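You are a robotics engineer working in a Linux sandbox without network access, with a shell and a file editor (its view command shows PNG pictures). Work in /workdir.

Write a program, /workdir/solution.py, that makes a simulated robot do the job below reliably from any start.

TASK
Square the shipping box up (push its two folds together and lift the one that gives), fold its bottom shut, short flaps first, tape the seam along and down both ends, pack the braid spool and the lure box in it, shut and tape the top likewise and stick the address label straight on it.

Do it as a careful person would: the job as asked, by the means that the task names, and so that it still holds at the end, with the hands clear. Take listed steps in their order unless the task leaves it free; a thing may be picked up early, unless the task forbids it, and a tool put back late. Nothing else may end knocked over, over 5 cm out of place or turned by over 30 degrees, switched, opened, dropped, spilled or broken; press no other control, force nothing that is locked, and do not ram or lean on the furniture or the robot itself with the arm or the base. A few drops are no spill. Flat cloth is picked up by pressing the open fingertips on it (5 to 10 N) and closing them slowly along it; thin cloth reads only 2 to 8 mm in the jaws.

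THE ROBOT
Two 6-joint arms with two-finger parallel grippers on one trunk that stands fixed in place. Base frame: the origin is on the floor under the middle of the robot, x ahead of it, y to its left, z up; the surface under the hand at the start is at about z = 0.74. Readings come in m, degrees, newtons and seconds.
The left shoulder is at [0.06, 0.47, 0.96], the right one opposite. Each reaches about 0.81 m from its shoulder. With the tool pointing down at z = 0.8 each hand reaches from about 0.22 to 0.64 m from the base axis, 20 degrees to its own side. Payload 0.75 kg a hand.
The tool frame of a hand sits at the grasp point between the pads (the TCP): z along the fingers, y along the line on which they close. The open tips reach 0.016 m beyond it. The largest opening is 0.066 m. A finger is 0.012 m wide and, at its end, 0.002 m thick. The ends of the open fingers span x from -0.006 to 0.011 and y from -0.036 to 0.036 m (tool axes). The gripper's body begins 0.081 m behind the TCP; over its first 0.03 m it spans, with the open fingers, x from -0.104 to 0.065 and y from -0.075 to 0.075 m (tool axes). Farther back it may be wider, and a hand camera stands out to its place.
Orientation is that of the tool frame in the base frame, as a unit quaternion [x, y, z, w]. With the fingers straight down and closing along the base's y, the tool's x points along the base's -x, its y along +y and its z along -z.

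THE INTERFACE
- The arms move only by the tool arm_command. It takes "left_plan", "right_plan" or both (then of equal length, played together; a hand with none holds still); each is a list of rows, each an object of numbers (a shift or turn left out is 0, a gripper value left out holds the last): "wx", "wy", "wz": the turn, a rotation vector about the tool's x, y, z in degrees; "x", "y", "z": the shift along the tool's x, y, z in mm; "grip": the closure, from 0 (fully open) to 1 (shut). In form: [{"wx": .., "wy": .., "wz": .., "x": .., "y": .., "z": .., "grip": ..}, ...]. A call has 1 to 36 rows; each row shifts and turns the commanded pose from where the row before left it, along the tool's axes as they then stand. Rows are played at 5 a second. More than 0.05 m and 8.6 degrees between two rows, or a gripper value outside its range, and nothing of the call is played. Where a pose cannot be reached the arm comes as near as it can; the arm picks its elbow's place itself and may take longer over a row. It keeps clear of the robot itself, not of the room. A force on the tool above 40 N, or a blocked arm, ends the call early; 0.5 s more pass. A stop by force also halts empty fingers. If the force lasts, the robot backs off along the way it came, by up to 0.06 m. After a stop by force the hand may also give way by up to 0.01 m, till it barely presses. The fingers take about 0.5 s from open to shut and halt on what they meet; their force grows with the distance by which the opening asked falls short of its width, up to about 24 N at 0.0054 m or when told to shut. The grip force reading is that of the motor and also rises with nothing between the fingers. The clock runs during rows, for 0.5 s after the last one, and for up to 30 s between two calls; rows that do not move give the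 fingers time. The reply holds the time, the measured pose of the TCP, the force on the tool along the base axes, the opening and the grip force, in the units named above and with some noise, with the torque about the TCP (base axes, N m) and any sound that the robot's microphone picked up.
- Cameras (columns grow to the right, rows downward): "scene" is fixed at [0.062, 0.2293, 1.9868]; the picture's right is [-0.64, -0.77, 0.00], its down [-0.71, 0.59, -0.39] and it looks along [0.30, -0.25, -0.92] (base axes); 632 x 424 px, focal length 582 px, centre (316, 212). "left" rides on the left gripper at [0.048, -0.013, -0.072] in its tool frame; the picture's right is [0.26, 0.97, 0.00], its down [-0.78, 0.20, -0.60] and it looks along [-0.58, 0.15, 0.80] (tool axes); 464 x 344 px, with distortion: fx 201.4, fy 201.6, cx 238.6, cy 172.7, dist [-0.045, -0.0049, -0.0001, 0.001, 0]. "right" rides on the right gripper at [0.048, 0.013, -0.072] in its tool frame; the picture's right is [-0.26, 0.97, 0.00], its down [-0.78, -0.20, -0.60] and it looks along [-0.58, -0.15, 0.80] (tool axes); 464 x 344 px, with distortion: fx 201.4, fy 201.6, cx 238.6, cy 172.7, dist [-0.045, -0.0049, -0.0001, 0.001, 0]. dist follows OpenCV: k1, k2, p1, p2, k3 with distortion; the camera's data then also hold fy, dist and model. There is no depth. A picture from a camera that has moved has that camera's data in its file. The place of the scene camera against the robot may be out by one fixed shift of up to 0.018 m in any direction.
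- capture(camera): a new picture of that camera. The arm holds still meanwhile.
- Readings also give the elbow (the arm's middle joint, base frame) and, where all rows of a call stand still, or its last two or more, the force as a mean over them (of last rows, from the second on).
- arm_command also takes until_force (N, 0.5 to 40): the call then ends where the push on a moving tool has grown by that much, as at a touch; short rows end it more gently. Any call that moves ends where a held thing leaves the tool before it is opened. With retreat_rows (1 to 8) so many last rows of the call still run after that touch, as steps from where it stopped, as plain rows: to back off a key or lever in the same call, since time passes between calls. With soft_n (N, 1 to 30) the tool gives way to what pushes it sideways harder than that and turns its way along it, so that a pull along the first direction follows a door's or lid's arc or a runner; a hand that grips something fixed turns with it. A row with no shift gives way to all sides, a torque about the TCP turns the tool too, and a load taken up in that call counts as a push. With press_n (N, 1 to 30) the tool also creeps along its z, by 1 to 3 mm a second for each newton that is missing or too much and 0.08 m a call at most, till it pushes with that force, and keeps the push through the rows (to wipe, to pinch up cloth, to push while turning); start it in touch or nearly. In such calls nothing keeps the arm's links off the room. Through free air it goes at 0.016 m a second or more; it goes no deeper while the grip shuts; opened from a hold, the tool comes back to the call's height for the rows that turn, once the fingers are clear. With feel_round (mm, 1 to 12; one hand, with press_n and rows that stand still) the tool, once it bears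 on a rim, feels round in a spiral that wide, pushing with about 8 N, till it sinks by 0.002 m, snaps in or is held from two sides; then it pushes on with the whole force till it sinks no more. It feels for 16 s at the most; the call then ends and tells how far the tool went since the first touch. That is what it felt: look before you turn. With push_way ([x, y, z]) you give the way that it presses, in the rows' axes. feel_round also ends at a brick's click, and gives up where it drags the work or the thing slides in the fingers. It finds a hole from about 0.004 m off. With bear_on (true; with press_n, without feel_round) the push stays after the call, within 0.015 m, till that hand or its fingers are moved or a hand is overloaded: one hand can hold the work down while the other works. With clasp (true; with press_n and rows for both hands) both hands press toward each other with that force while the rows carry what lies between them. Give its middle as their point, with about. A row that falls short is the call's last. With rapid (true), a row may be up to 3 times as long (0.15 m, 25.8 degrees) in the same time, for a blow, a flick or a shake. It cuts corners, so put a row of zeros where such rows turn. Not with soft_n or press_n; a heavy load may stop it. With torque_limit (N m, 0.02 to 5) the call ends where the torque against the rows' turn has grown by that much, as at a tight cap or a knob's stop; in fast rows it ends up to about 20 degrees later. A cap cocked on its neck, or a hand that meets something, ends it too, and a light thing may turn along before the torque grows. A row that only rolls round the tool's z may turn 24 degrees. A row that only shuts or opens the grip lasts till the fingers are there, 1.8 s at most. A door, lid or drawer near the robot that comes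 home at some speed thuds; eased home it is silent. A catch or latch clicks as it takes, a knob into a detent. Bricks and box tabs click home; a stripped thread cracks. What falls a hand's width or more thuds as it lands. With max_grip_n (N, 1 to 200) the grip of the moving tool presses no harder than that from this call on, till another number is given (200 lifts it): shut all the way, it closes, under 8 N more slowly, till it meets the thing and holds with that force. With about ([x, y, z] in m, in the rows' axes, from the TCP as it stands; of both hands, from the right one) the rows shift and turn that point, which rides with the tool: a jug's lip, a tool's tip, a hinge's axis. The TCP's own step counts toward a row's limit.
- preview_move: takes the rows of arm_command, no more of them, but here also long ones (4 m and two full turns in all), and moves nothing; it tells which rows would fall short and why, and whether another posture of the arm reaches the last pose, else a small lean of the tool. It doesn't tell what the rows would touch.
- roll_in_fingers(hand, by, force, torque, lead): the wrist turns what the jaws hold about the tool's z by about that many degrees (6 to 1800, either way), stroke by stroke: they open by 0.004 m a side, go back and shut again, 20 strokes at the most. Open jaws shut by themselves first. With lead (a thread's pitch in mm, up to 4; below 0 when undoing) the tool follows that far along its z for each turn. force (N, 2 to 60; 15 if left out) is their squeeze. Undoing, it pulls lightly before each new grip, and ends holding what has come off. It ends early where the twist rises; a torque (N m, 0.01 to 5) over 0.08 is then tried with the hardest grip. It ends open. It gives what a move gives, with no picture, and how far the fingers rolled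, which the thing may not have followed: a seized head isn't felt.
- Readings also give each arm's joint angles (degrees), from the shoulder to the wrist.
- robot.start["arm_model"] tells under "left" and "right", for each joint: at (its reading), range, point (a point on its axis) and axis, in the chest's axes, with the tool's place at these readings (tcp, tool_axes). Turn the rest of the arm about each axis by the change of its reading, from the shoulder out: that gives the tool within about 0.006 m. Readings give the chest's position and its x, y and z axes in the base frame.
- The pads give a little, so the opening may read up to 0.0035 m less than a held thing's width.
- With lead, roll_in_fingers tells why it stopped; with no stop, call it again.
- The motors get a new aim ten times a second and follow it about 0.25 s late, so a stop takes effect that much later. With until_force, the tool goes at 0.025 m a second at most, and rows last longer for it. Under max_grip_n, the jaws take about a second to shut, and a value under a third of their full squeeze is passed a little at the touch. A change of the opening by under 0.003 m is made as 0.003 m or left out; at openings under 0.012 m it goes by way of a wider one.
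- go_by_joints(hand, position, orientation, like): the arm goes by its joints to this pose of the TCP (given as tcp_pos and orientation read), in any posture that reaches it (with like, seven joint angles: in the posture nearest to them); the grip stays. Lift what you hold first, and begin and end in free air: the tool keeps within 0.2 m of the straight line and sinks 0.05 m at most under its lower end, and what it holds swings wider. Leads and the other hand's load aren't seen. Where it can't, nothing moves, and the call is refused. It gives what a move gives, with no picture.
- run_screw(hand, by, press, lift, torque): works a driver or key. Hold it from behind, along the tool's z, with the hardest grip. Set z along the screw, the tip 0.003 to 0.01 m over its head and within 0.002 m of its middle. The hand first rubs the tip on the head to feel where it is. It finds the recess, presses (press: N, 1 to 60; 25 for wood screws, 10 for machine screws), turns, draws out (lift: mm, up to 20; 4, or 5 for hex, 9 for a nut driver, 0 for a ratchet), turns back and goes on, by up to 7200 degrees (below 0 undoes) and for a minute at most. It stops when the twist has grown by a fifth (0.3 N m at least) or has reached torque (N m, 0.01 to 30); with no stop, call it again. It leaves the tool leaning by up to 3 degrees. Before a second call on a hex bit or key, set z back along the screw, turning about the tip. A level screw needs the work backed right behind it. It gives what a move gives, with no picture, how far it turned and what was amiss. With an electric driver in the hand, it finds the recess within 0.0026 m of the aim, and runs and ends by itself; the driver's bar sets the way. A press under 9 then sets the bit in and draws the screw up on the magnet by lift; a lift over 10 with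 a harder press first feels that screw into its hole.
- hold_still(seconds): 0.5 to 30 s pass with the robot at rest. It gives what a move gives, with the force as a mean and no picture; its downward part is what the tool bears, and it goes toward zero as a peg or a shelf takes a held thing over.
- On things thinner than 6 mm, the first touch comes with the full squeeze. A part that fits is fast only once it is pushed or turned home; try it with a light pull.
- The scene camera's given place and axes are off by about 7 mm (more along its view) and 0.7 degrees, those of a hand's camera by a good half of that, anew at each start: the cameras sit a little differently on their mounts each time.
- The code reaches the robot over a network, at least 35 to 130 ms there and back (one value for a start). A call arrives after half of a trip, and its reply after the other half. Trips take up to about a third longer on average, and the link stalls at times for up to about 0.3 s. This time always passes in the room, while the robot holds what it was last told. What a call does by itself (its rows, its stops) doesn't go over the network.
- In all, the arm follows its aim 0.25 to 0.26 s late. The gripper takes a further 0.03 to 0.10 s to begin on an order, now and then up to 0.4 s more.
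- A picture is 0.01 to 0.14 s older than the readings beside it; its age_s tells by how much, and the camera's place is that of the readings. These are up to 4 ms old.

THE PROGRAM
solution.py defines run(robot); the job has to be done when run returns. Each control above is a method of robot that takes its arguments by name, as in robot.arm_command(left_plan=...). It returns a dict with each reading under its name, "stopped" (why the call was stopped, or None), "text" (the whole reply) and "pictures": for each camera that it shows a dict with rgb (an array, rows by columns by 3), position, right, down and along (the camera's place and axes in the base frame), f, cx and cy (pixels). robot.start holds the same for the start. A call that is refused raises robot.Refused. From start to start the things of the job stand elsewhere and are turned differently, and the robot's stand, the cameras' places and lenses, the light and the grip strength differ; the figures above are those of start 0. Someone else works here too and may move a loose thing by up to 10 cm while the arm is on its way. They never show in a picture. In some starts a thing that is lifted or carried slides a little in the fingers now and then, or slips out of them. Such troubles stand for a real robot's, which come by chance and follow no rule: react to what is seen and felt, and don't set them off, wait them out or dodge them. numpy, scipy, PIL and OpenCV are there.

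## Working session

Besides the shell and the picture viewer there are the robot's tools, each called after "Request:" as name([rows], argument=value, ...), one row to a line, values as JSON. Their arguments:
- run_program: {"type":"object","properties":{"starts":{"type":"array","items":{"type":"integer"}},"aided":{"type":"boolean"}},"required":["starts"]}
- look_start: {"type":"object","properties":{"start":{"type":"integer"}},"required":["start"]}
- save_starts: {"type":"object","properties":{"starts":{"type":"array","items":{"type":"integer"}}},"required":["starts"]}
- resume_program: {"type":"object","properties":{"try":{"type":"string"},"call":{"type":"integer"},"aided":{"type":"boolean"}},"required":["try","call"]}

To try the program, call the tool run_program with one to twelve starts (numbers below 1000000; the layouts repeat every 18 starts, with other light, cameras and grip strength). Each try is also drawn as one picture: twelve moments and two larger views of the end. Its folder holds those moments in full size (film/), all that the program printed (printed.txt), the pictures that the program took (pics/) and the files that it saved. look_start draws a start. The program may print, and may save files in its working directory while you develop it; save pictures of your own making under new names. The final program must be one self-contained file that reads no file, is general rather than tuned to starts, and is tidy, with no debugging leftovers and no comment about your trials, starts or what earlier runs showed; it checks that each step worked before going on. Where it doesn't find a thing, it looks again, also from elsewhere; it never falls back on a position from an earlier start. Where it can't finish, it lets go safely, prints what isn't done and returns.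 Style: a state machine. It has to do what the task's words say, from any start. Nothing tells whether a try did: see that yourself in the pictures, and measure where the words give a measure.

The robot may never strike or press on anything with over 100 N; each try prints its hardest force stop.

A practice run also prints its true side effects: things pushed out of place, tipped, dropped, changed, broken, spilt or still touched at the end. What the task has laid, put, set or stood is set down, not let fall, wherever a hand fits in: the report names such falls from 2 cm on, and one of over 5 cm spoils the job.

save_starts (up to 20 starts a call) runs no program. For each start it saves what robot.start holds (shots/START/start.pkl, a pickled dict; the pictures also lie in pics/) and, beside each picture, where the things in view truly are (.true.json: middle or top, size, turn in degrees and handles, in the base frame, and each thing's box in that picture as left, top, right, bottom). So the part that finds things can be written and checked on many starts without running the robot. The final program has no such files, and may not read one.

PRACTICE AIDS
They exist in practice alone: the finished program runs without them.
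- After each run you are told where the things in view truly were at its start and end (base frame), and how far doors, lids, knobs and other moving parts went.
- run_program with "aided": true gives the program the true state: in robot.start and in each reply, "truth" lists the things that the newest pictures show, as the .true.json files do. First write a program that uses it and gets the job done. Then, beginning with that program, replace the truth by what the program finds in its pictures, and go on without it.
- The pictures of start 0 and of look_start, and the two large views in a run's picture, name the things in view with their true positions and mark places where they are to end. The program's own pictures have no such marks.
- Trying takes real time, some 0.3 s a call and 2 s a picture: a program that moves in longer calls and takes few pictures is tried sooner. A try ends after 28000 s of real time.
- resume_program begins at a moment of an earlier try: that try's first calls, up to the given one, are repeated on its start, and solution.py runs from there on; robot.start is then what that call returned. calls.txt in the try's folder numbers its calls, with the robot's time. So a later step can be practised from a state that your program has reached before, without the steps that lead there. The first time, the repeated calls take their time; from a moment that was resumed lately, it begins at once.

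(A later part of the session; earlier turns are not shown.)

View /tmp/ends.png

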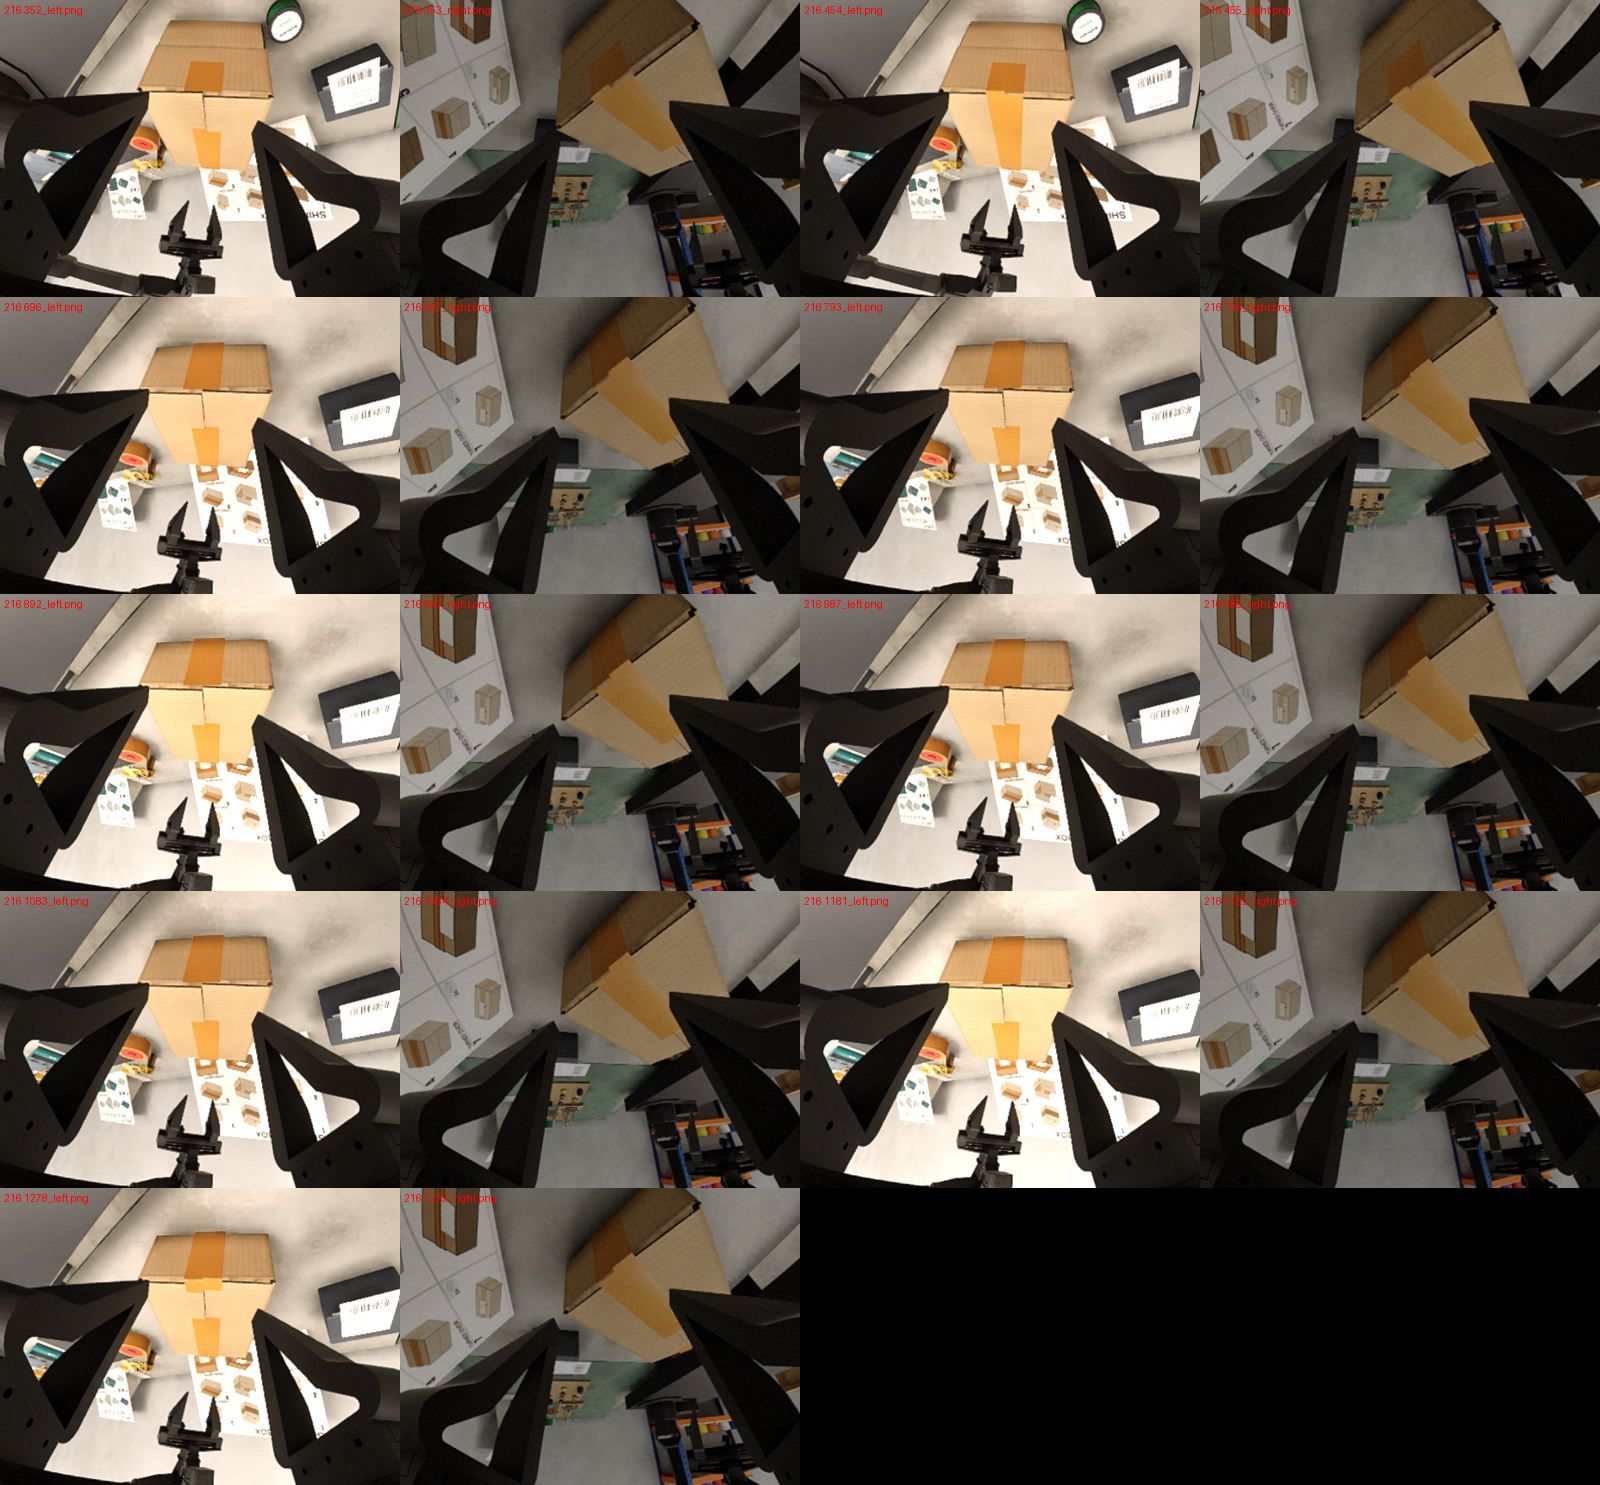

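View /workdir/runs/127_start222/film.png

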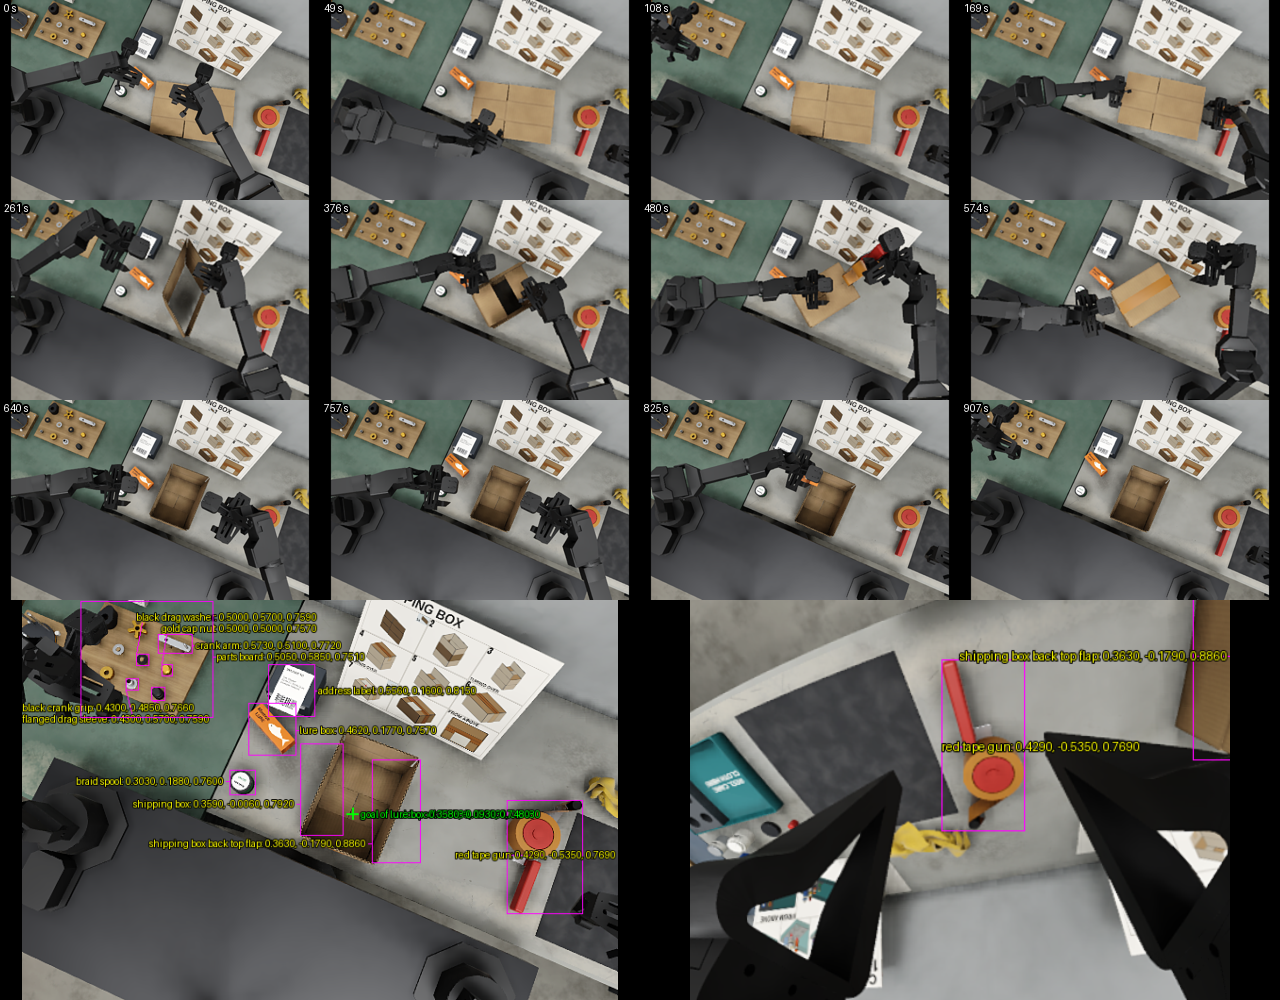

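```bash
cd /workdir && sed -n 772,1012p src/d_job.py; ls dev
```

```text
        """Clasps the box between the two hands, lifts it, turns it over and sets it down on its bottom."""
        body, box = self.body, self.box
        start, high, end = box.middle - 0.019 * Z, V(0.38, -0.04, 0.99), PACK_PLACE + 0.019 * Z
        low = V(max(start[0], 0.38), *start[1:])
        keys = np.array([(*start, box.yaw(), 0, 36, min(32 + 300 * (low - start)[0], 42)), (*low, -15, 0, 34, 4),
                         (*low + 0.02 * Z, -15, 0, 30, 0), (*low + 0.09 * Z, -12, 0, 10, 0),
                         (*high, 0, 0, 0, 0), (*high, 0, -90, 0, 0), (*high, 0, -180, 0, 0),
                         (*end + V(0, -0.025, 0.085), 0, -180, 0, 0), (*end + V(0, -0.025, 0.025), 0, -180, -30, 0),
                         (*end + 0.012 * Z, 0, -180, -36, -3), (*end - 0.004 * Z, 0, -180, -38, -8)])

        def hands(key, gap=0.0, up=0.0):
            return {hand: shifted(clasp(hand, key, gap), up * Z) for hand in HANDS}
        body.swing(1.0, dict.fromkeys(HANDS, 0), **hands(keys[0], 0.03, 0.09))
        if self.box_has_moved():
            return 'turn_over'
        body.move(**hands(keys[0], 0.025))
        body.move(0.006, **hands(keys[0]))
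        for first, last in zip([keys[0], *keys], keys):
            self.squeeze(6, rot(Z, last[3]) @ Y)
            path = [hands(key) for key in np.linspace(first, last, 11)[1:]]
            body.play(**{hand: [poses[hand] for poses in path] for hand in HANDS})
            self.bearing = HANDS
            if (body.lag('right') - body.lag('left')) @ rot(Z, last[3]) @ Y > 0.035:
                self.bearing = ()
                raise Trouble('the box is not between the hands')
        self.bearing = ()
        body.relax(*HANDS)
        body.move(rows=8, **hands(keys[-1]))
        body.move(0.008, **hands(keys[-1], 0.015, 0.005))
        body.move(**hands(keys[-1], 0.04, 0.15))
        self.box, self.end = Box(PACK_PLACE, STANDING, 180 - box.corner, [0] * 4 + [90] * 4), 1
        return 'place_box'

    def place_box(self):
        box = self.inspect()
        bottom_up = Box((*box.middle[:2], BOTTOM_UP_Z), box.axes, box.corner, [90] * 4 + [0] * 4)
        tape_on_top = all(tape_shown(self.pictures, bottom_up.rim(), along, 0) for along in (-0.06, -0.02, 0.02, 0.06))
        self.end = 0 if tape_on_top and not self.packed else 1
        if not self.end:
            self.box = bottom_up
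            return 'turn_over'
        goal = box.moved(PACK_PLACE, STANDING)
        if box.near(goal, 0.014, 8):
            self.park('right')
            return 'pick_item'
        self.move_box(goal, *HANDS)
        return 'place_box'

    def find_item(self, pictures, *near):
        """Seeks the next item in its region, or `near` a place within a distance.
        Once the hand has held one, it is also sought as it may lie after a fall."""
        upright = ITEMS[self.packed]
        *region, yaw = REGION[upright.thing]
        found = [(item, *item.thing.find(pictures, *(near or region), yaw))
                 for item in [upright] + FALLEN[upright.thing] * bool(self.item)]
        return max(found, key=lambda one: one[2])

    def pick_item(self):
        body = self.body
        body.relax('left')
        pictures = self.look_left()
        item, place, share = self.find_item(pictures)
        if share < (0.48 if self.tries() < 4 else 0.33):
            return 'look_inside' if self.tries() > 2 else 'pick_item'
        others = [later.thing for later in ITEMS[self.packed + 1:]]
        solids = [self.box.panels(), TRUNK] + obstacles(pictures, LABEL, *others)
        angles = roomiest(place, item.offset, item.symmetry, joined(*solids), 5 + 5 * self.tries())
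        grip = item_grip(place, item.offset, *angles)
        body.swing(0.95, left=shifted(grip, 0.2 * Z))
        body.move(left=shifted(grip, 0.075 * Z))
        body.settle('left')
        near = self.confirmed(item.thing, self.take_past_box('left'), place)
        if not near:
            body.shift(left=0.125 * Z)
            return 'pick_item'
        self.item, self.picked = item, item_grip(near, item.offset, *angles)
        body.move(left=shifted(self.picked, 0.045 * Z))
        body.settle('left')
        body.move(0.01, left=self.picked)
        if body.lag('left')[2] < 0.014:
            body.grip(12, left=1)
        if not (self.holds(item) and self.gripped_as_seen('left', item.thing, near)):
            body.grip(left=0)
        body.press('left', Z)
        body.shift(0.02, left=0.22 * Z)
        return 'place_item' if self.holds(item) else 'place_box'

    def holds(self, item):
        return item.width - 0.014 < self.body.opening('left') < 0.06

    def place_item(self):
        body, item = self.body, self.item

        def over(z, leaning=25, across=-0.03):
            S = self.box.rim()[1]
            R = lean(-S[:, 0], item.tilt, facing(S[:, 1], leaning))
            return within_reach('left', at(self.box.middle + S @ V(item.along, across, z - TOP_UP_Z), R))
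        self.bearing = ('left',)
        body.swing(0.96, left=over(0.975, 32, 0.06))
        if not self.see_box(['scene', 'left'], place=0.01, yaw=3).near(Box(PACK_PLACE, STANDING), 0.03, 15):
            return 'put_item_back'
        body.move(left=over(0.97, 35))
        body.move(0.015, left=over(0.9, 28))
        for z in *np.linspace(0.87, 0.764, 5), 0.764:
            body.track(left=line(body.want('left'), over(z), 2))
            if body.lag('left')[2] > 0.022:
                break
        body.relax('left')
        held, down = self.holds(item), body.lag('left')[2] < 0.014
        if down:
            body.grip(200, left=1 - min(item.width + 0.011, 0.066) / 0.066)
        body.move(0.015, left=over(0.88))
        body.move(left=over(0.97, 30, 0))
        self.bearing = ()
        if not held:
            return 'look_inside'
        return self.next_item() if down else 'put_item_back'

    def put_item_back(self):
        body = self.body
        body.swing(0.96, left=shifted(self.picked, 0.22 * Z))
        body.move(0.015, left=self.picked)
        body.relax('left')
        body.grip(200, left=0)
        self.bearing = ()
        body.shift(left=0.22 * Z)
        return 'place_box'

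    def next_item(self):
        self.packed += 1
        if self.packed < len(ITEMS):
            return 'pick_item'
        self.done = 4
        return 'shut_end'

    def look_inside(self):
        """Looks whether an item that has left the hand lies in the box."""
        floor = V(*self.box.middle[:2], TABLE + 0.007)
        self.body.swing(0.97, dict.fromkeys(HANDS, 0), left=PARK['left'],
                        right=look('right', floor, facing(-Y, 0), 0.32, 30))
        pictures = self.take_past_box('right', 'scene')
        self.park('right')
        _, (p, _), share = self.find_item(pictures, floor, 0.09)
        inside = (np.abs((p - floor) @ self.box.rim()[1]) < V(0.11, 0.075, 1)).all()
        return self.next_item() if share > 0.5 and inside else 'pick_item'

    # ---- labelling

    def pick_label(self):
        """Pinches the end of the label that stands out of the feeder, and draws the label off."""
        body = self.body
        self.park('right')
        label, share = LABEL.find(self.look_left(), *REGION[LABEL])
        if share < 0.5:
            return 'pick_label'

        def pinch(x, z):
            return label_pinch(label[0] + label[1] @ V(x - 0.057, 0, z), label[1][:, 0], 16, self.slant)
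        self.slant = max(-10, heading(label[0] - SHOULDER['left']) + 18 - heading(label[1][:, 0]))
        room = min(clearance(hand_points(pinch(x, 0)), self.box.panels()) for x in (-0.035, -0.01, 0.014))
        if room < 0.02 and self.tries() < 3:
            return 'make_room'
        body.swing(0.9, {'left': 0.4}, left=pinch(-0.05, 0.07))
        label = self.confirmed(LABEL, self.eyes.take('left', 'scene'), label)
        if not label:
            return 'pick_label'
        body.move(left=pinch(-0.03, 0.008))
        body.settle('left')
        body.move(0.008, left=pinch(0.014, -0.001))
        body.grip(200, left=1)
        for x, z in ((-0.006, 0.007), (-0.026, 0.017), (-0.036, 0.06), (-0.036, 0.14)):
            body.move(0.01, left=pinch(x, z))
        return 'lay_label'

    def make_room(self):
        """Pushes the shut box away from the feeder."""
        body, rim = self.body, self.box.rim()
        body.swing(0.88, left=nudge(rim, 0.11, 0.04))
        body.move(0.015, left=nudge(rim, 0.105, -0.025))
        body.move(0.005, left=nudge(rim, 0.045, -0.025))
        body.move(0.015, left=nudge(rim, 0.08, 0.05))
        self.park('left')
        self.see_box(['scene'], self.box.moved(self.box.middle - 0.04 * rim[1][:, 1]), place=0.02, yaw=8)
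        return 'pick_label'

    def lay_label(self):
        """Lines the label up with the seam and lays it beside that; the right hand pins it as the left lets go."""
        body = self.body
        m, S = rim = self.box.rim()
        aside, turned = LABEL_ASIDE, 0.0

        def over(along, up):
            return label_pinch(m + S @ V(along, aside, up), rot(Z, turned) @ S[:, 0], 20, self.slant)
        body.swing(m[2] + 0.1, {'right': 0}, left=over(-0.04, 0.11), right=label_look(rim))
        m, S = rim = self.see_box(['scene', 'right'], place=0.01, yaw=3).rim()
        for _ in range(2):
            body.move(0.01, left=over(-0.025, 0.072))
            body.settle('left')
            hanging = rot(Z, turned) @ S @ rot(Y, 35)
            guess = m + S @ V(-0.025, aside, 0.072) + 0.043 * hanging[:, 0], hanging
            (p, R), share = LABEL.fit(self.eyes.take('right', 'scene'), guess, (0.006, 0.006, 0.003, 6, 4, 6),
                                      (16, 8, 4, 3))
            if share < 0.3:
                return 'pick_label'
            askew = heading(S.T @ R[:, 0])
            turned -= askew
            aside -= (p - m) @ S[:, 1] - 0.035 * sind(askew) - LABEL_ASIDE
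        for along, up in ((-0.025, 0.07), (-0.028, 0.05), (-0.035, 0.03), (-0.04, 0.015), (-0.042, 0.008)):
            body.move(0.006, left=over(along, up))
        body.swing(m[2] + 0.06, {'right': 1}, right=dab(m + S @ V(0.03, LABEL_ASIDE, 0.05), S))
        body.move(0.008, right=dab(m + S @ V(0.03, LABEL_ASIDE, -0.005), S))
        body.grip(left=0.8)
        body.move(0.005, left=over(-0.08, 0.012))
        body.move(left=over(-0.11, 0.07))
        return 'press_label'

    def see_label(self):
        """Where the label lies on the box, and whether it is straight and wholly on the top."""
        body, rim = self.body, self.box.rim()
        body.shift(0.015, right=0.04 * Z)
        body.swing(rim[0][2] + 0.06, dict.fromkeys(HANDS, 0), left=PARK['left'], right=label_look(rim))
        m, S = self.see_box(['scene', 'right'], place=0.01, yaw=3).rim()
        (p, R), share = LABEL.refit(self.pictures, (m + S @ V(0, LABEL_ASIDE, 0.002), S))
        return p, share > 0.5 and abs(heading(S.T @ R[:, 0])) < 5 and abs((p - m) @ S[:, 1]) < 0.05

    def press_label(self):
        body = self.body
        middle, _ = self.see_label()
        S = self.box.rim()[1]
        body.swing(middle[2] + 0.06, {'right': 1}, right=dab(middle + 0.03 * Z, S))
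        for along, across in itertools.product((0, 0.042, -0.042), (0, 0.024, -0.024)):
            above, below = (dab(middle + S @ V(along, across, up), S) for up in (0.012, -0.009))
            body.play(right=[above] * 2 + line(above, below, 3) + [below] * 3 + line(below, above, 2) + [above])
        if self.see_label()[1]:
            self.done = len(STEPS)
        return 'leave'


def run(robot):
    Job(robot).run()
G
H
L
P
P2
Q
R
S
T
W
b.py
cal1.py
cal2.py
chk.py
crop.py
ct.py
e1.py
e2.py
e3.py
e4.py
e5.py
ed.py
ev.py
ev2.py
f1.py
f2.py
f3.py
f4.py
f5.py
fe.py
fitlag.py
fw.py
g1.py
g2.py
g3.py
g4.py
g5.py
gun2.py
hg.py
inhand.py
lab.py
label.py
lay.pkl
layouts.py
lf.py
lib.py
lib0.py
lib1.py
mk.py
mont.py
once.py
pack.py
pick.py
pk.py
plan.py
psi.py
push.py
rect.py
see.py
shares.py
sized.py
src.py
t.py
t2.py
t3.py
t4.py
t5.py
t6.py
t7.py
tab.py
tp.py
turn.py
util.py
v.py
wh.py
wrap.py
x.py
x1.py
x2.py
x3.py
x_drop.py
z.py
```

```bash
cd /workdir && cat src/a_core.py
```

```text
"""Squares a flat shipping box, tapes its bottom, packs it, tapes its top and labels it.

The program first calibrates both arms and all cameras on the flat box. From then on it works in
one true frame, finds things by fitting their outlines in the pictures, and runs a state machine
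in which every state checks its result before it names the next one.
"""
import contextlib
import copy
import itertools
import math
from collections import namedtuple

import cv2
import numpy as np
from scipy.spatial.transform import Rotation

# ---------------------------------------------------------------------------------- geometry

X, Y, Z = np.eye(3)
TABLE = 0.74
HANDS = ('left', 'right')


class Trouble(Exception):
    """A step cannot be carried out."""


def V(*values):
    return np.array(values, float)


def unit(v):
    return np.asarray(v, float) / np.linalg.norm(v)


def sind(degrees):
    return math.sin(math.radians(degrees))


def cosd(degrees):
    return math.cos(math.radians(degrees))


def heading(v):
    return math.degrees(math.atan2(v[1], v[0]))


def wrap(degrees, period=360):
    return (degrees + period / 2) % period - period / 2


def turn(vector):
    """The rotation matrix of a rotation vector in degrees."""
    return cv2.Rodrigues(np.radians(np.asarray(vector, float)))[0]


def rot(axis, degrees):
    return turn(unit(axis) * degrees)


def turn_of(R):
    return np.degrees(Rotation.from_matrix(R).as_rotvec())


def frame_y(z, y):
    """Axes with the given z, and y as near to the given one as that allows."""
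    z = unit(z)
    y = unit(y - z * (y @ z))
    return np.column_stack([np.cross(y, z), y, z])


def frame_x(z, x):
    """Axes with the given z, and x as near to the given one as that allows."""
    z = unit(z)
    x = unit(x - z * (x @ z))
    return np.column_stack([x, np.cross(z, x), z])


DOWN = frame_y(-Z, Y)
TIP = V(0, 0, 0.016)


def lean(toward, degrees, R=DOWN):
    """The tool axes R with the wrist leaning toward a level direction."""
    return rot(np.cross(Z, toward), degrees) @ R


def at(point, R, offset=TIP):
    """The tool pose that puts the fingertips (or another point of the tool) on a point."""
    return point - R @ offset, R


def shifted(pose, by):
    return pose[0] + by, pose[1]


def backed(pose, by):
    return shifted(pose, -by * pose[1][:, 2])


def blend(a, b, part):
    return a[0] + (b[0] - a[0]) * part, a[1] @ turn(turn_of(a[1].T @ b[1]) * part)


def steps_between(a, b, shift, angle):
    return max(1, math.ceil(np.linalg.norm(b[0] - a[0]) / shift),
               math.ceil(np.linalg.norm(turn_of(a[1].T @ b[1])) / angle))


def line(a, b, n):
    return [blend(a, b, k / n) for k in range(1, n + 1)]


def chain(start, poses, shift=0.03, angle=6.0):
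    path = []
    for pose in poses:
        path += line(start, pose, steps_between(start, pose, shift, angle))
        start = pose
    return path


# -------------------------------------------------------------------------------- kinematics

SHOULDER = {'left': V(0.06, 0.47, 0.96), 'right': V(0.06, -0.47, 0.96)}
READING_SIGN = {'left': V(-1, 1, 1, -1, 1, -1), 'right': np.ones(6)}
UPPER_ARM, FOREARM, HAND, ELBOW_KINK, REACH = 0.3059, 0.300, 0.1998, 11.31, 0.598
LOW, HIGH = V(-175, -104, 2, -175, -105, -175), V(175, 70, 178, 175, 126, 175)


def fk(hand, q):
    """The TCP, the tool's axes, the elbow and the wrist at the joint angles q."""
    waist = turn(Z * q[0])
    elbow = SHOULDER[hand] + waist @ turn(Y * (q[1] + ELBOW_KINK)) @ Z * UPPER_ARM
    fore = waist @ turn(Y * (q[1] + q[2]))
    wrist = elbow + fore @ Z * FOREARM
    R = fore @ turn(Z * q[3]) @ turn(Y * q[4]) @ turn(Z * q[5])
    return wrist + R @ Z * HAND, R, elbow, wrist


def stretch(hand, pose):
    return np.linalg.norm(pose[0] - HAND * pose[1][:, 2] - SHOULDER[hand])


def within_reach(hand, pose):
    """The pose, drawn level toward the shoulder till the arm reaches it."""
    inward = unit((SHOULDER[hand] - pose[0] + HAND * pose[1][:, 2]) * V(1, 1, 0))
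    ways = [shifted(pose, by * inward) for by in np.arange(0, 0.15, 0.002)]
    return next((way for way in ways if stretch(hand, way) < REACH), ways[-1])


def ik(hand, pose, near=None):
    """The joint angles that come nearest to a pose; of the two wrists, the one like `near`."""
    w = pose[0] - HAND * pose[1][:, 2] - SHOULDER[hand]
    d = np.clip(np.linalg.norm(w), 0.06, UPPER_ARM + FOREARM - 0.001)
    bend = 180 - math.degrees(math.acos((UPPER_ARM ** 2 + FOREARM ** 2 - d * d) / (2 * UPPER_ARM * FOREARM)))
    raised = math.degrees(math.atan2(math.hypot(w[0], w[1]), w[2])
                          - math.acos((UPPER_ARM ** 2 + d * d - FOREARM ** 2) / (2 * UPPER_ARM * d)))
    M = (turn(Z * heading(w)) @ turn(Y * (raised + bend))).T @ pose[1]
    roll, pitch = heading(M[:, 2]), math.degrees(math.acos(np.clip(M[2, 2], -1, 1)))
    twist = heading((-M[2, 0], M[2, 1]))
    arm = [heading(w), raised - ELBOW_KINK, bend + ELBOW_KINK]
    both = V(*arm, roll, pitch, twist), V(*arm, wrap(roll + 180), -pitch, wrap(twist + 180))
    return both[0] if near is None else min(both, key=lambda q: np.abs(q - near).sum())


def margin(hand, pose):
    """Roughly how many degrees are left to the nearest limit of the arm at this pose."""
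    q = ik(hand, pose)
    return min(np.min(q - LOW), np.min(HIGH - q), (REACH - stretch(hand, pose)) * 300)


def jacobian(hand, q):
    p, R, elbow, wrist = fk(hand, q)
    waist = turn(Z * q[0])
    fore = waist @ turn(Y * (q[1] + q[2]))
    axes = np.array([Z, waist @ Y, waist @ Y, fore @ Z, fore @ turn(Z * q[3]) @ Y, R @ Z])
    points = np.array([SHOULDER[hand], SHOULDER[hand], elbow, wrist, wrist, wrist])
    return np.vstack([np.cross(axes, p - points).T, axes.T])


def slab(x0, x1, y0, y1, z0, z1):
    """A block as its middle, axes and half sizes."""
    return V(x0 + x1, y0 + y1, z0 + z1) / 2, np.eye(3), V(x1 - x0, y1 - y0, z1 - z0) / 2


def rod(a, b, radius):
    along = unit(b - a)
    return (a + b) / 2, frame_y(along, X if abs(along[0]) < 0.9 else Y), V(radius, radius, np.linalg.norm(b - a) / 2)


def blocks(slabs, p=np.zeros(3), R=np.eye(3)):
    """Blocks given in the frame (p, R), as three arrays in the outer frame."""
    middles, axes, halves = (np.array(column) for column in zip(*slabs))
    return p + middles @ R.T, R @ axes, halves


def joined(*groups):
    return tuple(np.concatenate(column) for column in zip(*groups))


def finger_slabs(opening):
    slabs = [slab(-0.03, 0.03, -0.08, 0.08, -0.11, -0.078)]
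    for side, (z0, z1, thick, wide) in itertools.product((1, -1), (
            (-0.01, 0.019, 0.009, 0.012), (-0.035, -0.01, 0.018, 0.02), (-0.08, -0.035, 0.04, 0.027))):
        slabs.append(slab(-wide, wide, *sorted((side * (opening / 2 - 0.003), side * (opening / 2 + thick))), z0, z1))
    return slabs


BODY_SLABS = [slab(0.03, 0.075, -0.035, 0.035, -0.11, -0.065), slab(-0.115, -0.03, -0.035, 0.035, -0.155, -0.1),
              slab(-0.045, 0.045, -0.045, 0.045, -0.23, -0.11)]
HAND_POINTS = np.array([(x, side * y, z) for side in (1, -1) for x, y, z in (
    (0, 0.036, 0.016), (0, 0.046, -0.012), (0, 0.066, -0.05), (0, 0.075, -0.09), (0.065, 0.025, -0.065),
    (0.065, 0.025, -0.11), (-0.11, 0.025, -0.105), (-0.11, 0.025, -0.15), (0, 0.04, -0.2))])


def hand_points(pose):
    return pose[0] + HAND_POINTS @ pose[1].T


def clearance(points, solids):
    """How far some points stay from some blocks."""
    middles, axes, halves = solids
    return (np.abs((points - middles[:, None]) @ axes) - halves[:, None]).max(2).min()


# ------------------------------------------------------------------------------------ motion

STIFFNESS = V(43, 265, 227, 78, 37, 10.4)       # N m per radian of each joint
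FRICTION_LAG = V(0.3, 0.55, 0.5, 0.3, 0.15, 0.3)  # degrees by which each joint trails its aim
MOST_LOAD = V(7, 0.5, 0.5, 7, 3, 0)
MOST_STRETCH = 0.602  # from the shoulder to the wrist; any farther, and the elbow may snap through
WRENCH_STEP = V(1, 1, 2, 0.25, 0.25, 0.25)


class Arm:
    """Turns the true poses that are wanted of one arm into the poses to command.

    The command leads the wanted pose by the arm's calibration, its sag, its friction, and the
    give of its soft joints under the force that the hand is to exert.
    """

    def __init__(self, hand):
        self.hand = hand
        self.zero, self.base = np.zeros(6), np.zeros(3)
        self.way, self.bias, self.load, self.load_goal, self.wrench, self.wrench_goal = np.zeros((6, 6))
        self.q = self.want = self.command = None

    def unload(self):
        self.bias, self.load, self.load_goal, self.wrench, self.wrench_goal = np.zeros((5, 6))

    def true_pose(self, q):
        p, R = fk(self.hand, q)[:2]
        return p + self.base, R

    def joints(self, pose, near=None):
        return ik(self.hand, shifted(pose, -self.base), near)

    def sag(self, q):
        p, _, elbow, wrist = fk(self.hand, q)
        out = turn(Z * q[0]) @ X
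        upper, fore, tool = (elbow - SHOULDER[self.hand]) @ out, (wrist - elbow) @ out, (p - wrist) @ out
        return V(0, 0.4 - 3.2 * upper - 3.0 * fore - 1.3 * tool, -0.55, 0, -0.17 - 2.3 * tool, 0)

    def aim(self, pose):
        q = self.joints(pose, self.q)
        self.way = np.clip(self.way + (q - self.q) / 0.3, -1, 1)
        self.load = self.load + np.clip(self.load_goal - self.load, -0.7, 0.7)
        self.wrench = self.wrench + np.clip(self.wrench_goal - self.wrench, -WRENCH_STEP, WRENCH_STEP)
        give = np.degrees(jacobian(self.hand, q).T @ self.wrench / STIFFNESS)
        motor = q - self.zero + give + self.sag(q) + FRICTION_LAG * self.way + self.bias + self.load
        p, R, _, wrist = fk(self.hand, np.clip(motor, LOW + 1.5, HIGH - 1.5))
        out = wrist - SHOULDER[self.hand]
        self.q, self.want, self.command = q, pose, (p - max(np.linalg.norm(out) - MOST_STRETCH, 0) * unit(out), R)
        return self.command


def row(a, b, grip):
    """The row of a plan that leads from one pose to another."""
    values = np.r_[a[1].T @ (b[0] - a[0]) * 1000, turn_of(a[1].T @ b[1]), [] if grip is None else grip]
    return dict(zip(('x', 'y', 'z', 'wx', 'wy', 'wz', 'grip'), values.tolist()))


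class Blocked(Trouble):
    """A move was cut short."""


class Body:
    """The two arms, moved along paths of true poses."""

    def __init__(self, robot):
        self.robot, self.last, self.rips = robot, robot.start, 0
        self.arms = {hand: Arm(hand) for hand in HANDS}
        self.start_afresh(*HANDS)

    def call(self, name, **arguments):
        reply = getattr(self.robot, name)(**arguments)
        if 'left_tcp_pos' in reply:
            self.last = reply
        self.rips += sum(text.count(' rip') for text in reply['text'].split('\n') if text.startswith('heard'))
        return reply

    def read_pose(self, hand):
        return np.array(self.last[hand + '_tcp_pos']), Rotation.from_quat(self.last[hand + '_orientation']).as_matrix()

    def read_joints(self, hand):
        rough = np.delete(self.last[hand + '_joint angles'], 2) * READING_SIGN[hand]
        q = ik(hand, self.read_pose(hand), rough)
        return q if abs(q[4]) > 5 else rough

    def joints(self, hand):
        return self.read_joints(hand) + self.arms[hand].zero

    def pose(self, hand):
        return self.arms[hand].true_pose(self.joints(hand))

    def want(self, hand):
        return self.arms[hand].want

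    def lag(self, hand):
        """Where the hand is, from where it is wanted."""
        return self.pose(hand)[0] - self.want(hand)[0]

    def opening(self, hand):
        return self.last[hand + '_gripper_width']

    def outline(self, seen_by):
        """Blocks round all of the robot that can hide things from a camera."""
        groups = []
        for hand in HANDS:
            _, _, elbow, wrist = fk(hand, self.joints(hand))
            own = hand == seen_by
            groups.append(blocks(finger_slabs(self.opening(hand)) + BODY_SLABS * (not own), *self.pose(hand)))
            groups.append(blocks([rod(SHOULDER[hand], elbow, 0.045), rod(elbow, wrist, 0.04)]))
        return joined(*groups)

    def reset(self, hand, pose=None):
        """Goes through free air to a pose by the joints, which also renews the commanded pose."""
        arm = copy.copy(self.arms[hand])
        pose = pose or self.pose(hand)
        arm.unload()
        arm.q = arm.joints(pose)
        p, R = arm.aim(pose)
        self.call('go_by_joints', hand=hand, position=p.tolist(),
                  orientation=Rotation.from_matrix(R).as_quat().tolist(),
                  like=np.insert(arm.q * READING_SIGN[hand], 2, 0).tolist())
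        self.arms[hand] = arm

    def commands(self, paths):
        """The poses to command for these paths, from the present ones on and one row apart."""
        commands = {hand: [self.arms[hand].command] for hand in paths}
        for i in range(max(map(len, paths.values()))):
            legs = {hand: (self.want(hand), path[min(i, len(path) - 1)]) for hand, path in paths.items()}
            parts = max(steps_between(*leg, 0.034, 6.2) for leg in legs.values())
            for part in range(1, parts + 1):
                aims = {hand: self.arms[hand].aim(blend(*leg, part / parts)) for hand, leg in legs.items()}
                count = max(steps_between(commands[hand][-1], aims[hand], 0.048, 8.4) for hand in paths)
                for hand, poses in commands.items():
                    poses += line(poses[-1], aims[hand], count)
        return commands

    def play(self, grip=None, max_grip_n=None, **paths):
        """Plays a path for one or both hands; `grip` gives hands their closures."""
        commands, extra = self.commands(paths), {'max_grip_n': max_grip_n} if max_grip_n else {}
        plans = {hand + '_plan': [row(*pair, (grip or {}).get(hand)) for pair in zip(poses, poses[1:])]
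                 for hand, poses in commands.items()}
        for first in range(0, max(map(len, plans.values())), 36):
            reply = self.call('arm_command', **{name: plan[first:first + 36] for name, plan in plans.items()}, **extra)
            if reply['stopped'] or 'out of reach' in reply['text']:
                self.start_afresh(*paths)
                for hand in () if reply['stopped'] else paths:
                    with contextlib.suppress(self.robot.Refused):
                        self.reset(hand)
                raise Blocked(reply['stopped'] or 'a pose was out of reach')

    def start_afresh(self, *hands):
        """Takes the poses where the hands are for the wanted and commanded ones."""
        for hand in hands:
            arm = self.arms[hand]
            arm.q, arm.want, arm.command = self.joints(hand), self.pose(hand), self.read_pose(hand)
            arm.unload()

    def move(self, step=0.03, rows=1, grip=None, max_grip_n=None, **goals):
        """Takes one or both hands straight to their goals."""
        for hand in grip or {}:
            goals.setdefault(hand, self.want(hand))
        n = max(rows, *(steps_between(self.want(hand), goal, step, 6.0) for hand, goal in goals.items()))
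        self.play(grip, max_grip_n, **{hand: line(self.want(hand), goal, n) for hand, goal in goals.items()})

    def shift(self, step=0.03, **shifts):
        self.move(step, **{hand: shifted(self.want(hand), by) for hand, by in shifts.items()})

    def grip(self, force=None, **closures):
        self.move(rows=6 if force else 4, grip=closures, max_grip_n=force)

    def joint_path(self, hand, goal, floor):
        """A path that is straight in the joints, raised where the hand would sink below the floor."""
        arm = self.arms[hand]
        q0, q1 = arm.q, arm.joints(goal)
        n = math.ceil(np.linalg.norm(q1 - q0) / 6) + 1
        path = [arm.true_pose(q0 + (q1 - q0) * k / n) for k in range(n + 1)]
        points = np.array([hand_points(pose) for pose in path])
        lowest = points[..., 2].min(1)
        ramps = [lowest[end] + 2 * np.linalg.norm((points - points[end])[..., :2], axis=2).max(1) for end in (0, -1)]
        floors = np.minimum(floor, np.minimum(*ramps))
        return [shifted(pose, Z * lift) for pose, lift in zip(path, np.maximum(floors - lowest, 0))][1:]

    def swing(self, floor=1.0, grip=None, **goals):
        """Takes one or both hands through free air to their goals, whatever turn that needs."""
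        self.play(grip, **{hand: self.joint_path(hand, goal, floor) for hand, goal in goals.items()})

    def settle(self, *hands, within=0.0015):
        """Takes out what is left between the wanted and the measured poses, in free air."""
        for _ in range(2):
            off = [hand for hand in hands if np.linalg.norm(self.lag(hand)) > within]
            for hand in off:
                arm = self.arms[hand]
                error = np.clip(arm.q - self.joints(hand), -1.0, 1.0)
                error *= np.abs(error) > 0.08
                arm.way = np.where(error != 0, np.sign(error), arm.way)
                arm.bias = np.clip(arm.bias + 0.5 * error, -1.0, 1.0)
            if off:
                self.play(**{hand: [self.want(hand)] * 2 for hand in off})

    def track(self, every=3, **paths):
        """Plays paths against a side load, which it learns on the way from the joints' give."""
        for first in range(0, max(map(len, paths.values())), every):
            self.play(**{hand: path[first:first + every] or path[-1:] for hand, path in paths.items()})
            for hand in paths:
                arm = self.arms[hand]
                arm.load_goal = np.clip(arm.load + 0.9 * (arm.q - self.joints(hand)), -MOST_LOAD, MOST_LOAD)

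    def exert(self, hand, *forces):
        """From the next move on the hand exerts these forces, each given with its offset from the TCP."""
        self.arms[hand].wrench_goal = sum((np.r_[f, np.cross(offset, f)] for f, offset in forces), np.zeros(6))

    def press(self, hand, force):
        self.exert(hand, (force, np.zeros(3)))

    def relax(self, *hands):
        for hand in hands:
            self.arms[hand].load_goal, self.arms[hand].wrench_goal = np.zeros((2, 6))

    def wait(self, seconds):
        self.call('hold_still', seconds=seconds)
```

```bash
cd /workdir && sed -n 128,252p src/d_job.py; sed -n 519,643p src/d_job.py; cat dev/mk.py; ls src; wc -l src/*
```

```text
    def find_box(self):
        """Seeks the box in each posture that it can have now, and goes on from the one that it has."""
        if self.done < 3:
            flat = Box((0.42, -0.16, FLAT_Z), FLAT, 2)
            guesses = {'place_blank': flat, 'check_open': flat.opened(40),
                       'check_square': Box((0.40, -0.11, BOTTOM_UP_Z), rot(Z, -15) @ STANDING)}
        else:
            guesses = {'place_box': Box(PACK_PLACE, STANDING, flaps=[0] * 4 + [90] * 4)}
        self.overlook(V(*self.box.middle[:2], BOTTOM_UP_Z) + rot(Z, 120 * self.tries()) @ (0.02 * X))
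        pictures, found = self.eyes.take('scene', *HANDS), {}
        for state, guess in guesses.items():
            start, _ = guess.shape().search(pictures, guess.values(), 0.2, 55)
            spreads = spread(0.02, yaw=5, corner=8 * (guess.corner > 2))
            x, share, _ = guess.shape().fit(pictures, start, spreads, (20, 12, 6, 3, 3))
            found[state] = share, guess.changed(x)
        state = max(found, key=lambda state: found[state][0])
        if found[state][0] < 0.45:
            return 'find_box'
        self.box = found[state][1]
        self.park(*HANDS)
        return state

    # ---- looking

    def see_box(self, cameras, *guesses, search=True, scan=(), **spreads):
        """Fits the box to new pictures; where it isn't as any guess has it, seeks it round the best one.
        The flaps named in `scan` are tried at all angles that they can have by now."""
        pictures, spreads = self.eyes.take(*cameras), spread(**spreads)
        fits = {guess: guess.shape().fit(pictures, guess.values(), spreads, (20, 12, 6, 3, 3))
                for guess in guesses or [self.box]}
        guess, (x, share, _) = max(fits.items(), key=lambda pair: pair[1][1])
        shape = guess.shape()
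        if share < 0.7 and search:
            start, _ = shape.search(pictures, guess.values(), 0.13, 40)
            elsewhere = shape.fit(pictures, start, spreads)
            if elsewhere[1] > max(share + 0.08, 0.4):
                x, share, _ = elsewhere
        for flap in scan:
            most = 90 if flap in (FAR, NEAR) or self.tries('fold_long_flaps') else 0
            options = [x] + [np.where(np.arange(15) == 7 + flap, angle, x) for angle in range(-50, most + 1, 10)]
            x = max(options, key=lambda option: shape.evidence(pictures, option) + 3 * (option is x))
        if scan:
            x, share, _ = shape.fit(pictures, x, spreads, (8, 4, 3))
        if share < 0.4 and len(cameras) == 3:
            raise Trouble('the box is not seen')
        self.box, self.pictures = guess if share < 0.35 else guess.changed(x), pictures
        return self.box

    def take_past_box(self, *cameras):
        """Pictures of things that the box may hide in part."""
        pictures = self.eyes.take(*cameras)
        for picture in pictures:
            picture.screens = joined(picture.screens, self.box.panels())
        return pictures

    def confirmed(self, thing, pictures, pose):
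        """The thing's pose in pictures from close by, or None if it is no longer where it was seen."""
        near, share = thing.refit(pictures, pose)
        return near if share * min(self.tries(), 2) > 0.45 and steps_between(pose, near, 0.016, 10) == 1 else None

    def gripped_as_seen(self, hand, thing, pose):
        """Whether the thing between the fingers still lay at its pose when they shut."""
        pictures = self.eyes.take(hand)
        fits = {by: thing.fit(pictures, shifted(pose, by * pose[1][:, 0]), (0.02, 0.01, 0.003, 5, 3, 3),
                              (40, 24, 12, 6, 3, 3)) for by in (0, -0.05, 0.05)}
        (p, _), _ = fits[max(fits, key=lambda by: fits[by][1] - 3.4 * abs(by))]
        return abs((p - pose[0]) @ pictures[0].tool[1][:, 0]) < 0.012 + 0.002 * self.tries()

    def box_has_moved(self, *cameras):
        before = self.box
        return not self.see_box(['scene', *cameras], place=0.01, yaw=3).near(before, 0.012, 5)

    def overlook(self, middle):
        target = middle + 0.04 * Z
        left = look('left', target, facing(unit(V(-0.3, 1, 0)), 28), 0.36)
        right = look('right', target, facing(unit(V(-0.1, -1, 0)), 10), 0.38)
        self.body.swing(target[2] + 0.13, dict.fromkeys(HANDS, 0), left=within_reach('left', left), right=right)

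    def inspect(self, scan=range(4)):
        """Looks at the standing box from three sides."""
        self.overlook(self.box.middle)
        flaps = [6 * (flap in scan) for flap in range(4)]
        return self.see_box(['scene', *HANDS], scan=scan, place=0.015, yaw=5, corner=4, flaps=flaps)

    def look_left(self):
        """Pictures of the table's left part, from another place at each try."""
        target = (V(0.42, 0.16, 0.76), V(0.36, 0.26, 0.76), V(0.40, 0.06, 0.76))[(self.tries() - 1) % 3]
        self.body.swing(0.97, {'left': 0}, left=look('left', target, facing(unit(V(-0.5, 1, 0)), 8), 0.36, 18))
        return self.take_past_box('left', 'scene')

    def look_right(self):
        viewpoint = (V(0.5, -0.47, 1.03), V(0.47, -0.57, 1.03), V(0.47, -0.38, 1.03))[(self.tries() - 1) % 3]
        self.body.swing(0.95, {'right': 0}, right=(viewpoint, lean(-X, 8, rot(Z, -165) @ DOWN)))
        return self.take_past_box('right', 'scene')

    def park(self, *hands):
        self.body.swing(**{hand: PARK[hand] for hand in hands})

    # ---- squaring up

    def survey(self):
        body, eyes = self.body, self.eyes
        for hand in HANDS:
            body.reset(hand, PARK[hand])
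        body.grip(left=0, right=0)
        pictures = eyes.take('scene')
        for hand in HANDS:
            for joints in SURVEY[hand]:
                body.swing(0.92, **{hand: fk(hand, joints)[:2]})
                pictures += eyes.take(hand)
            self.park(hand)
        pictures += eyes.take('scene')
        shape, values = self.box.shape(), self.box.values()
        found = [shape.search([picture], values, 0.18, 35) for picture in (pictures[0], pictures[-1])]
        if min(contrast for _, contrast in found) < 0.4:
            found = [shape.search(pictures, values, 0.18, 35)] * 2
        first, last = (self.box.changed(x) for x, _ in found)
        if not first.near(last, 0.02, 8):
            return 'survey'
        self.box, share = eyes.calibrate(pictures, last)
        for hand in HANDS:
            body.reset(hand, PARK[hand])
        return 'place_blank' if share > 0.75 else 'survey'

    def place_blank(self):
        return 'check_flaps'

    def hold_flaps(self):
        self.park('right')
        self.straddle_flaps(0)
        self.box.flaps[:4] = 90
        return 'check_flaps'

    def check_flaps(self):
        """Both long flaps are down if the left fingertips lie at the rim's height on either side of the seam."""
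        before = self.box
        m, S = self.see_box(['scene'], place=0.01, yaw=4).rim()
        if not self.box.near(before, 0.055, 18):
            raise Trouble('the box has slid away')
        p, R = self.body.pose('left')
        _, across, up = S.T @ (p + R @ TIP - m)
        if abs(across) < 0.024 and abs(up) < 0.016:
            self.done = 2 + 3 * self.end
            return 'fetch_gun'
        self.body.relax('left')
        self.body.shift(0.015, left=0.08 * Z)
        return 'hold_flaps'

    def straddle_flaps(self, across):
        """The open left hand comes down on both long flaps."""
        body, rim = self.body, self.box.rim()
        body.swing(rim[0][2] + 0.06, {'left': 0}, left=straddle(rim, across, 0.07))
        body.track(left=[straddle(rim, 0.9 * across * k, 0.05 * k) for k in np.linspace(1, 0, 11)])
        body.move(rows=3, left=straddle(rim, 0, -0.01))

    # ---- taping

    def fetch_gun(self):
        """Takes the gun by its handle and raises that in a light grip, till the gun rests against the palm."""
        body = self.body
        body.relax('right')
        middle, shift, yaw = REGION[GUN]
        pictures = self.look_right()
        gun, share = GUN.find(pictures, middle, shift, yaw if self.tries() < 3 else 180)
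        if share < 0.35:
            self.upturned = upturned_gun(*pictures)
            if self.upturned and self.gun_home and self.tries('right_gun') < 2:
                return 'right_gun'
            return 'check_tape' if self.gun_astray and self.tries() > 5 else 'fetch_gun'
        body.swing(0.84, right=backed(gun_grip(grippable(gun), 0), 0.09))
        near = self.confirmed(GUN, self.eyes.take('right'), gun)
        if not near:
            return 'fetch_gun'
        gun = grippable(near)
        self.gun_home = self.gun_home or gun
        self.held = self.seat = V(0.009, 0, -0.003), gun_tool(np.eye(3), 42).T
        body.move(right=backed(gun_grip(gun, 0), 0.05))
        body.settle('right')
        body.move(0.015, right=gun_grip(gun, 0))
        body.grip(10, right=1)
        if not (self.holds_gun() and self.gripped_as_seen('right', GUN, gun)):
            body.grip(200, right=0)
            body.shift(right=0.1 * Z)
            return 'fetch_gun'
        body.press('right', 2 * Z)
        body.play(right=[gun_grip(gun, raised) for raised in range(3, 55, 3)])
        body.grip(200, right=1)
        body.press('right', 4 * Z)
        body.move(right=gun_aloft(gun))
        if not self.holds_gun():
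            return 'fetch_gun'
        return 'return_gun' if self.gun_astray else 'start_tape'

    def right_gun(self):
        """Stands a gun that has fallen on its wrong side up on its nose, turns it round and lays it down again."""
        body, (p, G) = self.body, self.upturned
        start, goal = (p + 0.04 * G[:, 0], G), grippable((V(0.39, *self.gun_home[0][1:]), self.gun_home[1]))
        up = [gun_by_end(start, raised, 180) for raised in range(0, 91, 3)]
        down = [gun_by_end(goal, raised) for raised in range(90, -1, -3)]
        body.swing(0.9, {'right': 0.3}, right=backed(up[0], 0.1))
        body.move(0.015, right=up[0])
        body.grip(10, right=1)
        self.bearing = ('right',)
        body.press('right', 2 * Z)
        body.play(right=up + [backed(up[-1], 0.025)])
        body.swing(0.9, right=backed(down[0], 0.025))
        body.play(right=chain(body.want('right'), down, 0.008))
        body.relax('right')
        body.grip(200, right=0.3)
        self.bearing = ()
        body.shift(right=0.1 * Z)
        return 'fetch_gun'

    def holds_gun(self):
        return 0.017 < self.body.opening('right') < 0.029

    def gun_pose(self, along, up, tilt, flex=0.0):
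        """The hand's pose that puts the roller at a place over the seam's line, if the gun gives by `flex` degrees."""
        m, S = self.box.rim()
        R = gun_axes(S, tilt - flex) @ self.held[1].T
        return m + S @ V(along, self.aside, up) - gun_axes(S, tilt) @ ROLLER - R @ self.held[0], R

    def roll(self, along, up, tilt, push=(0, 0), flex=0.0, step=0.008):
        """Steers the roller to a place on the seam's line, pushing with so many newtons along that and upward."""
        m, S = self.box.rim()
        p, R = self.gun_pose(along, up, tilt, flex)
        grip, G = R @ self.held[0], R @ self.held[1]
        self.body.exert('right', (S @ V(push[0], 0, push[1]), grip + G @ ROLLER), (4 * Z, grip + G @ V(0.07, 0.01, 0)))
        self.body.move(step, 3, right=(p, R))
        p, R = self.body.pose('right')
        off = (p + R @ (self.held[0] + self.held[1] @ ROLLER) - m) @ S[:, 1]
        self.aside = np.clip(self.aside - 0.6 * (off - 0.001), -0.015, 0.02)

    def see_roller(self, *cameras):
        """Where the roller is from the middle of the seam. Also renews how the gun sits in the hand;
        by the hand's own camera alone only where it has clearly slid."""
        pictures = self.eyes.take('right') + self.take_past_box(*cameras)
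        p, R = pictures[0].tool
        spreads = (0.004, 0.001, 0.003, 5, 1, 6) if cameras else (0.002, 0.001, 0.0005, 5, 0.3, 2)
        (origin, G), _ = GUN.fit(pictures, (p + R @ self.held[0], R @ self.held[1]), spreads, (30, 16, 8, 4, 3))
        if not self.holds_gun():
            raise Trouble('the gun is not in the hand')
        held = R.T @ (origin - p), frame_y(R.T @ G[:, 2] * V(1, 0, 1), -Y)
        if cameras:
            self.seat = held
        slipped = np.linalg.norm(held[0] - self.seat[0]) > 0.006 or held[1][2, 0] < self.seat[1][2, 0] - 0.055
        self.held = held if slipped else self.seat
        m, S = self.box.rim()
        return S.T @ (origin + G @ ROLLER - m)

import sys,glob,pickle
# mk.py [final] [stop=state[:end]] [from=try:start:state[:end[:nth]]] [as=state]
src=''.join(open(f).read() for f in sorted(glob.glob('/workdir/src/[a-z]_*.py')))
A=dict((a.split('=')+[''])[:2] for a in sys.argv[1:])
if 'final' not in A:
    st=(A.get('stop','')+':0').split(':'); res=None
    if 'from' in A:
        t,s,state,*more=A['from'].split(':'); d=glob.glob(f'/workdir/runs/{int(t):03d}_start{s}')[0]; H=pickle.load(open(d+'/hist.pkl','rb'))
        ns=[n for n,(k,p) in H.items() if k==state and pickle.loads(p)[2]['end']==int((more+[0])[0])]; n=ns[int(more[1]) if len(more)>1 else 0]
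        res=(n,H[n][1],A.get('as')); print(d.split('/')[-1],n)
    src+=open('/workdir/dev/wrap.py').read()+f'\nSTOP={(st[0],int(st[1]))!r}\nRESUME={res!r}\n'
    if 'x' in A: src+=open('/workdir/dev/'+A['x']).read()
compile(src,'s','exec'); open('/workdir/solution.py','w').write(src)
a_core.py
b_see.py
c_poses.py
d_job.py
   444 src/a_core.py
   483 src/b_see.py
   243 src/c_poses.py
  1011 src/d_job.py
  2181 total
```

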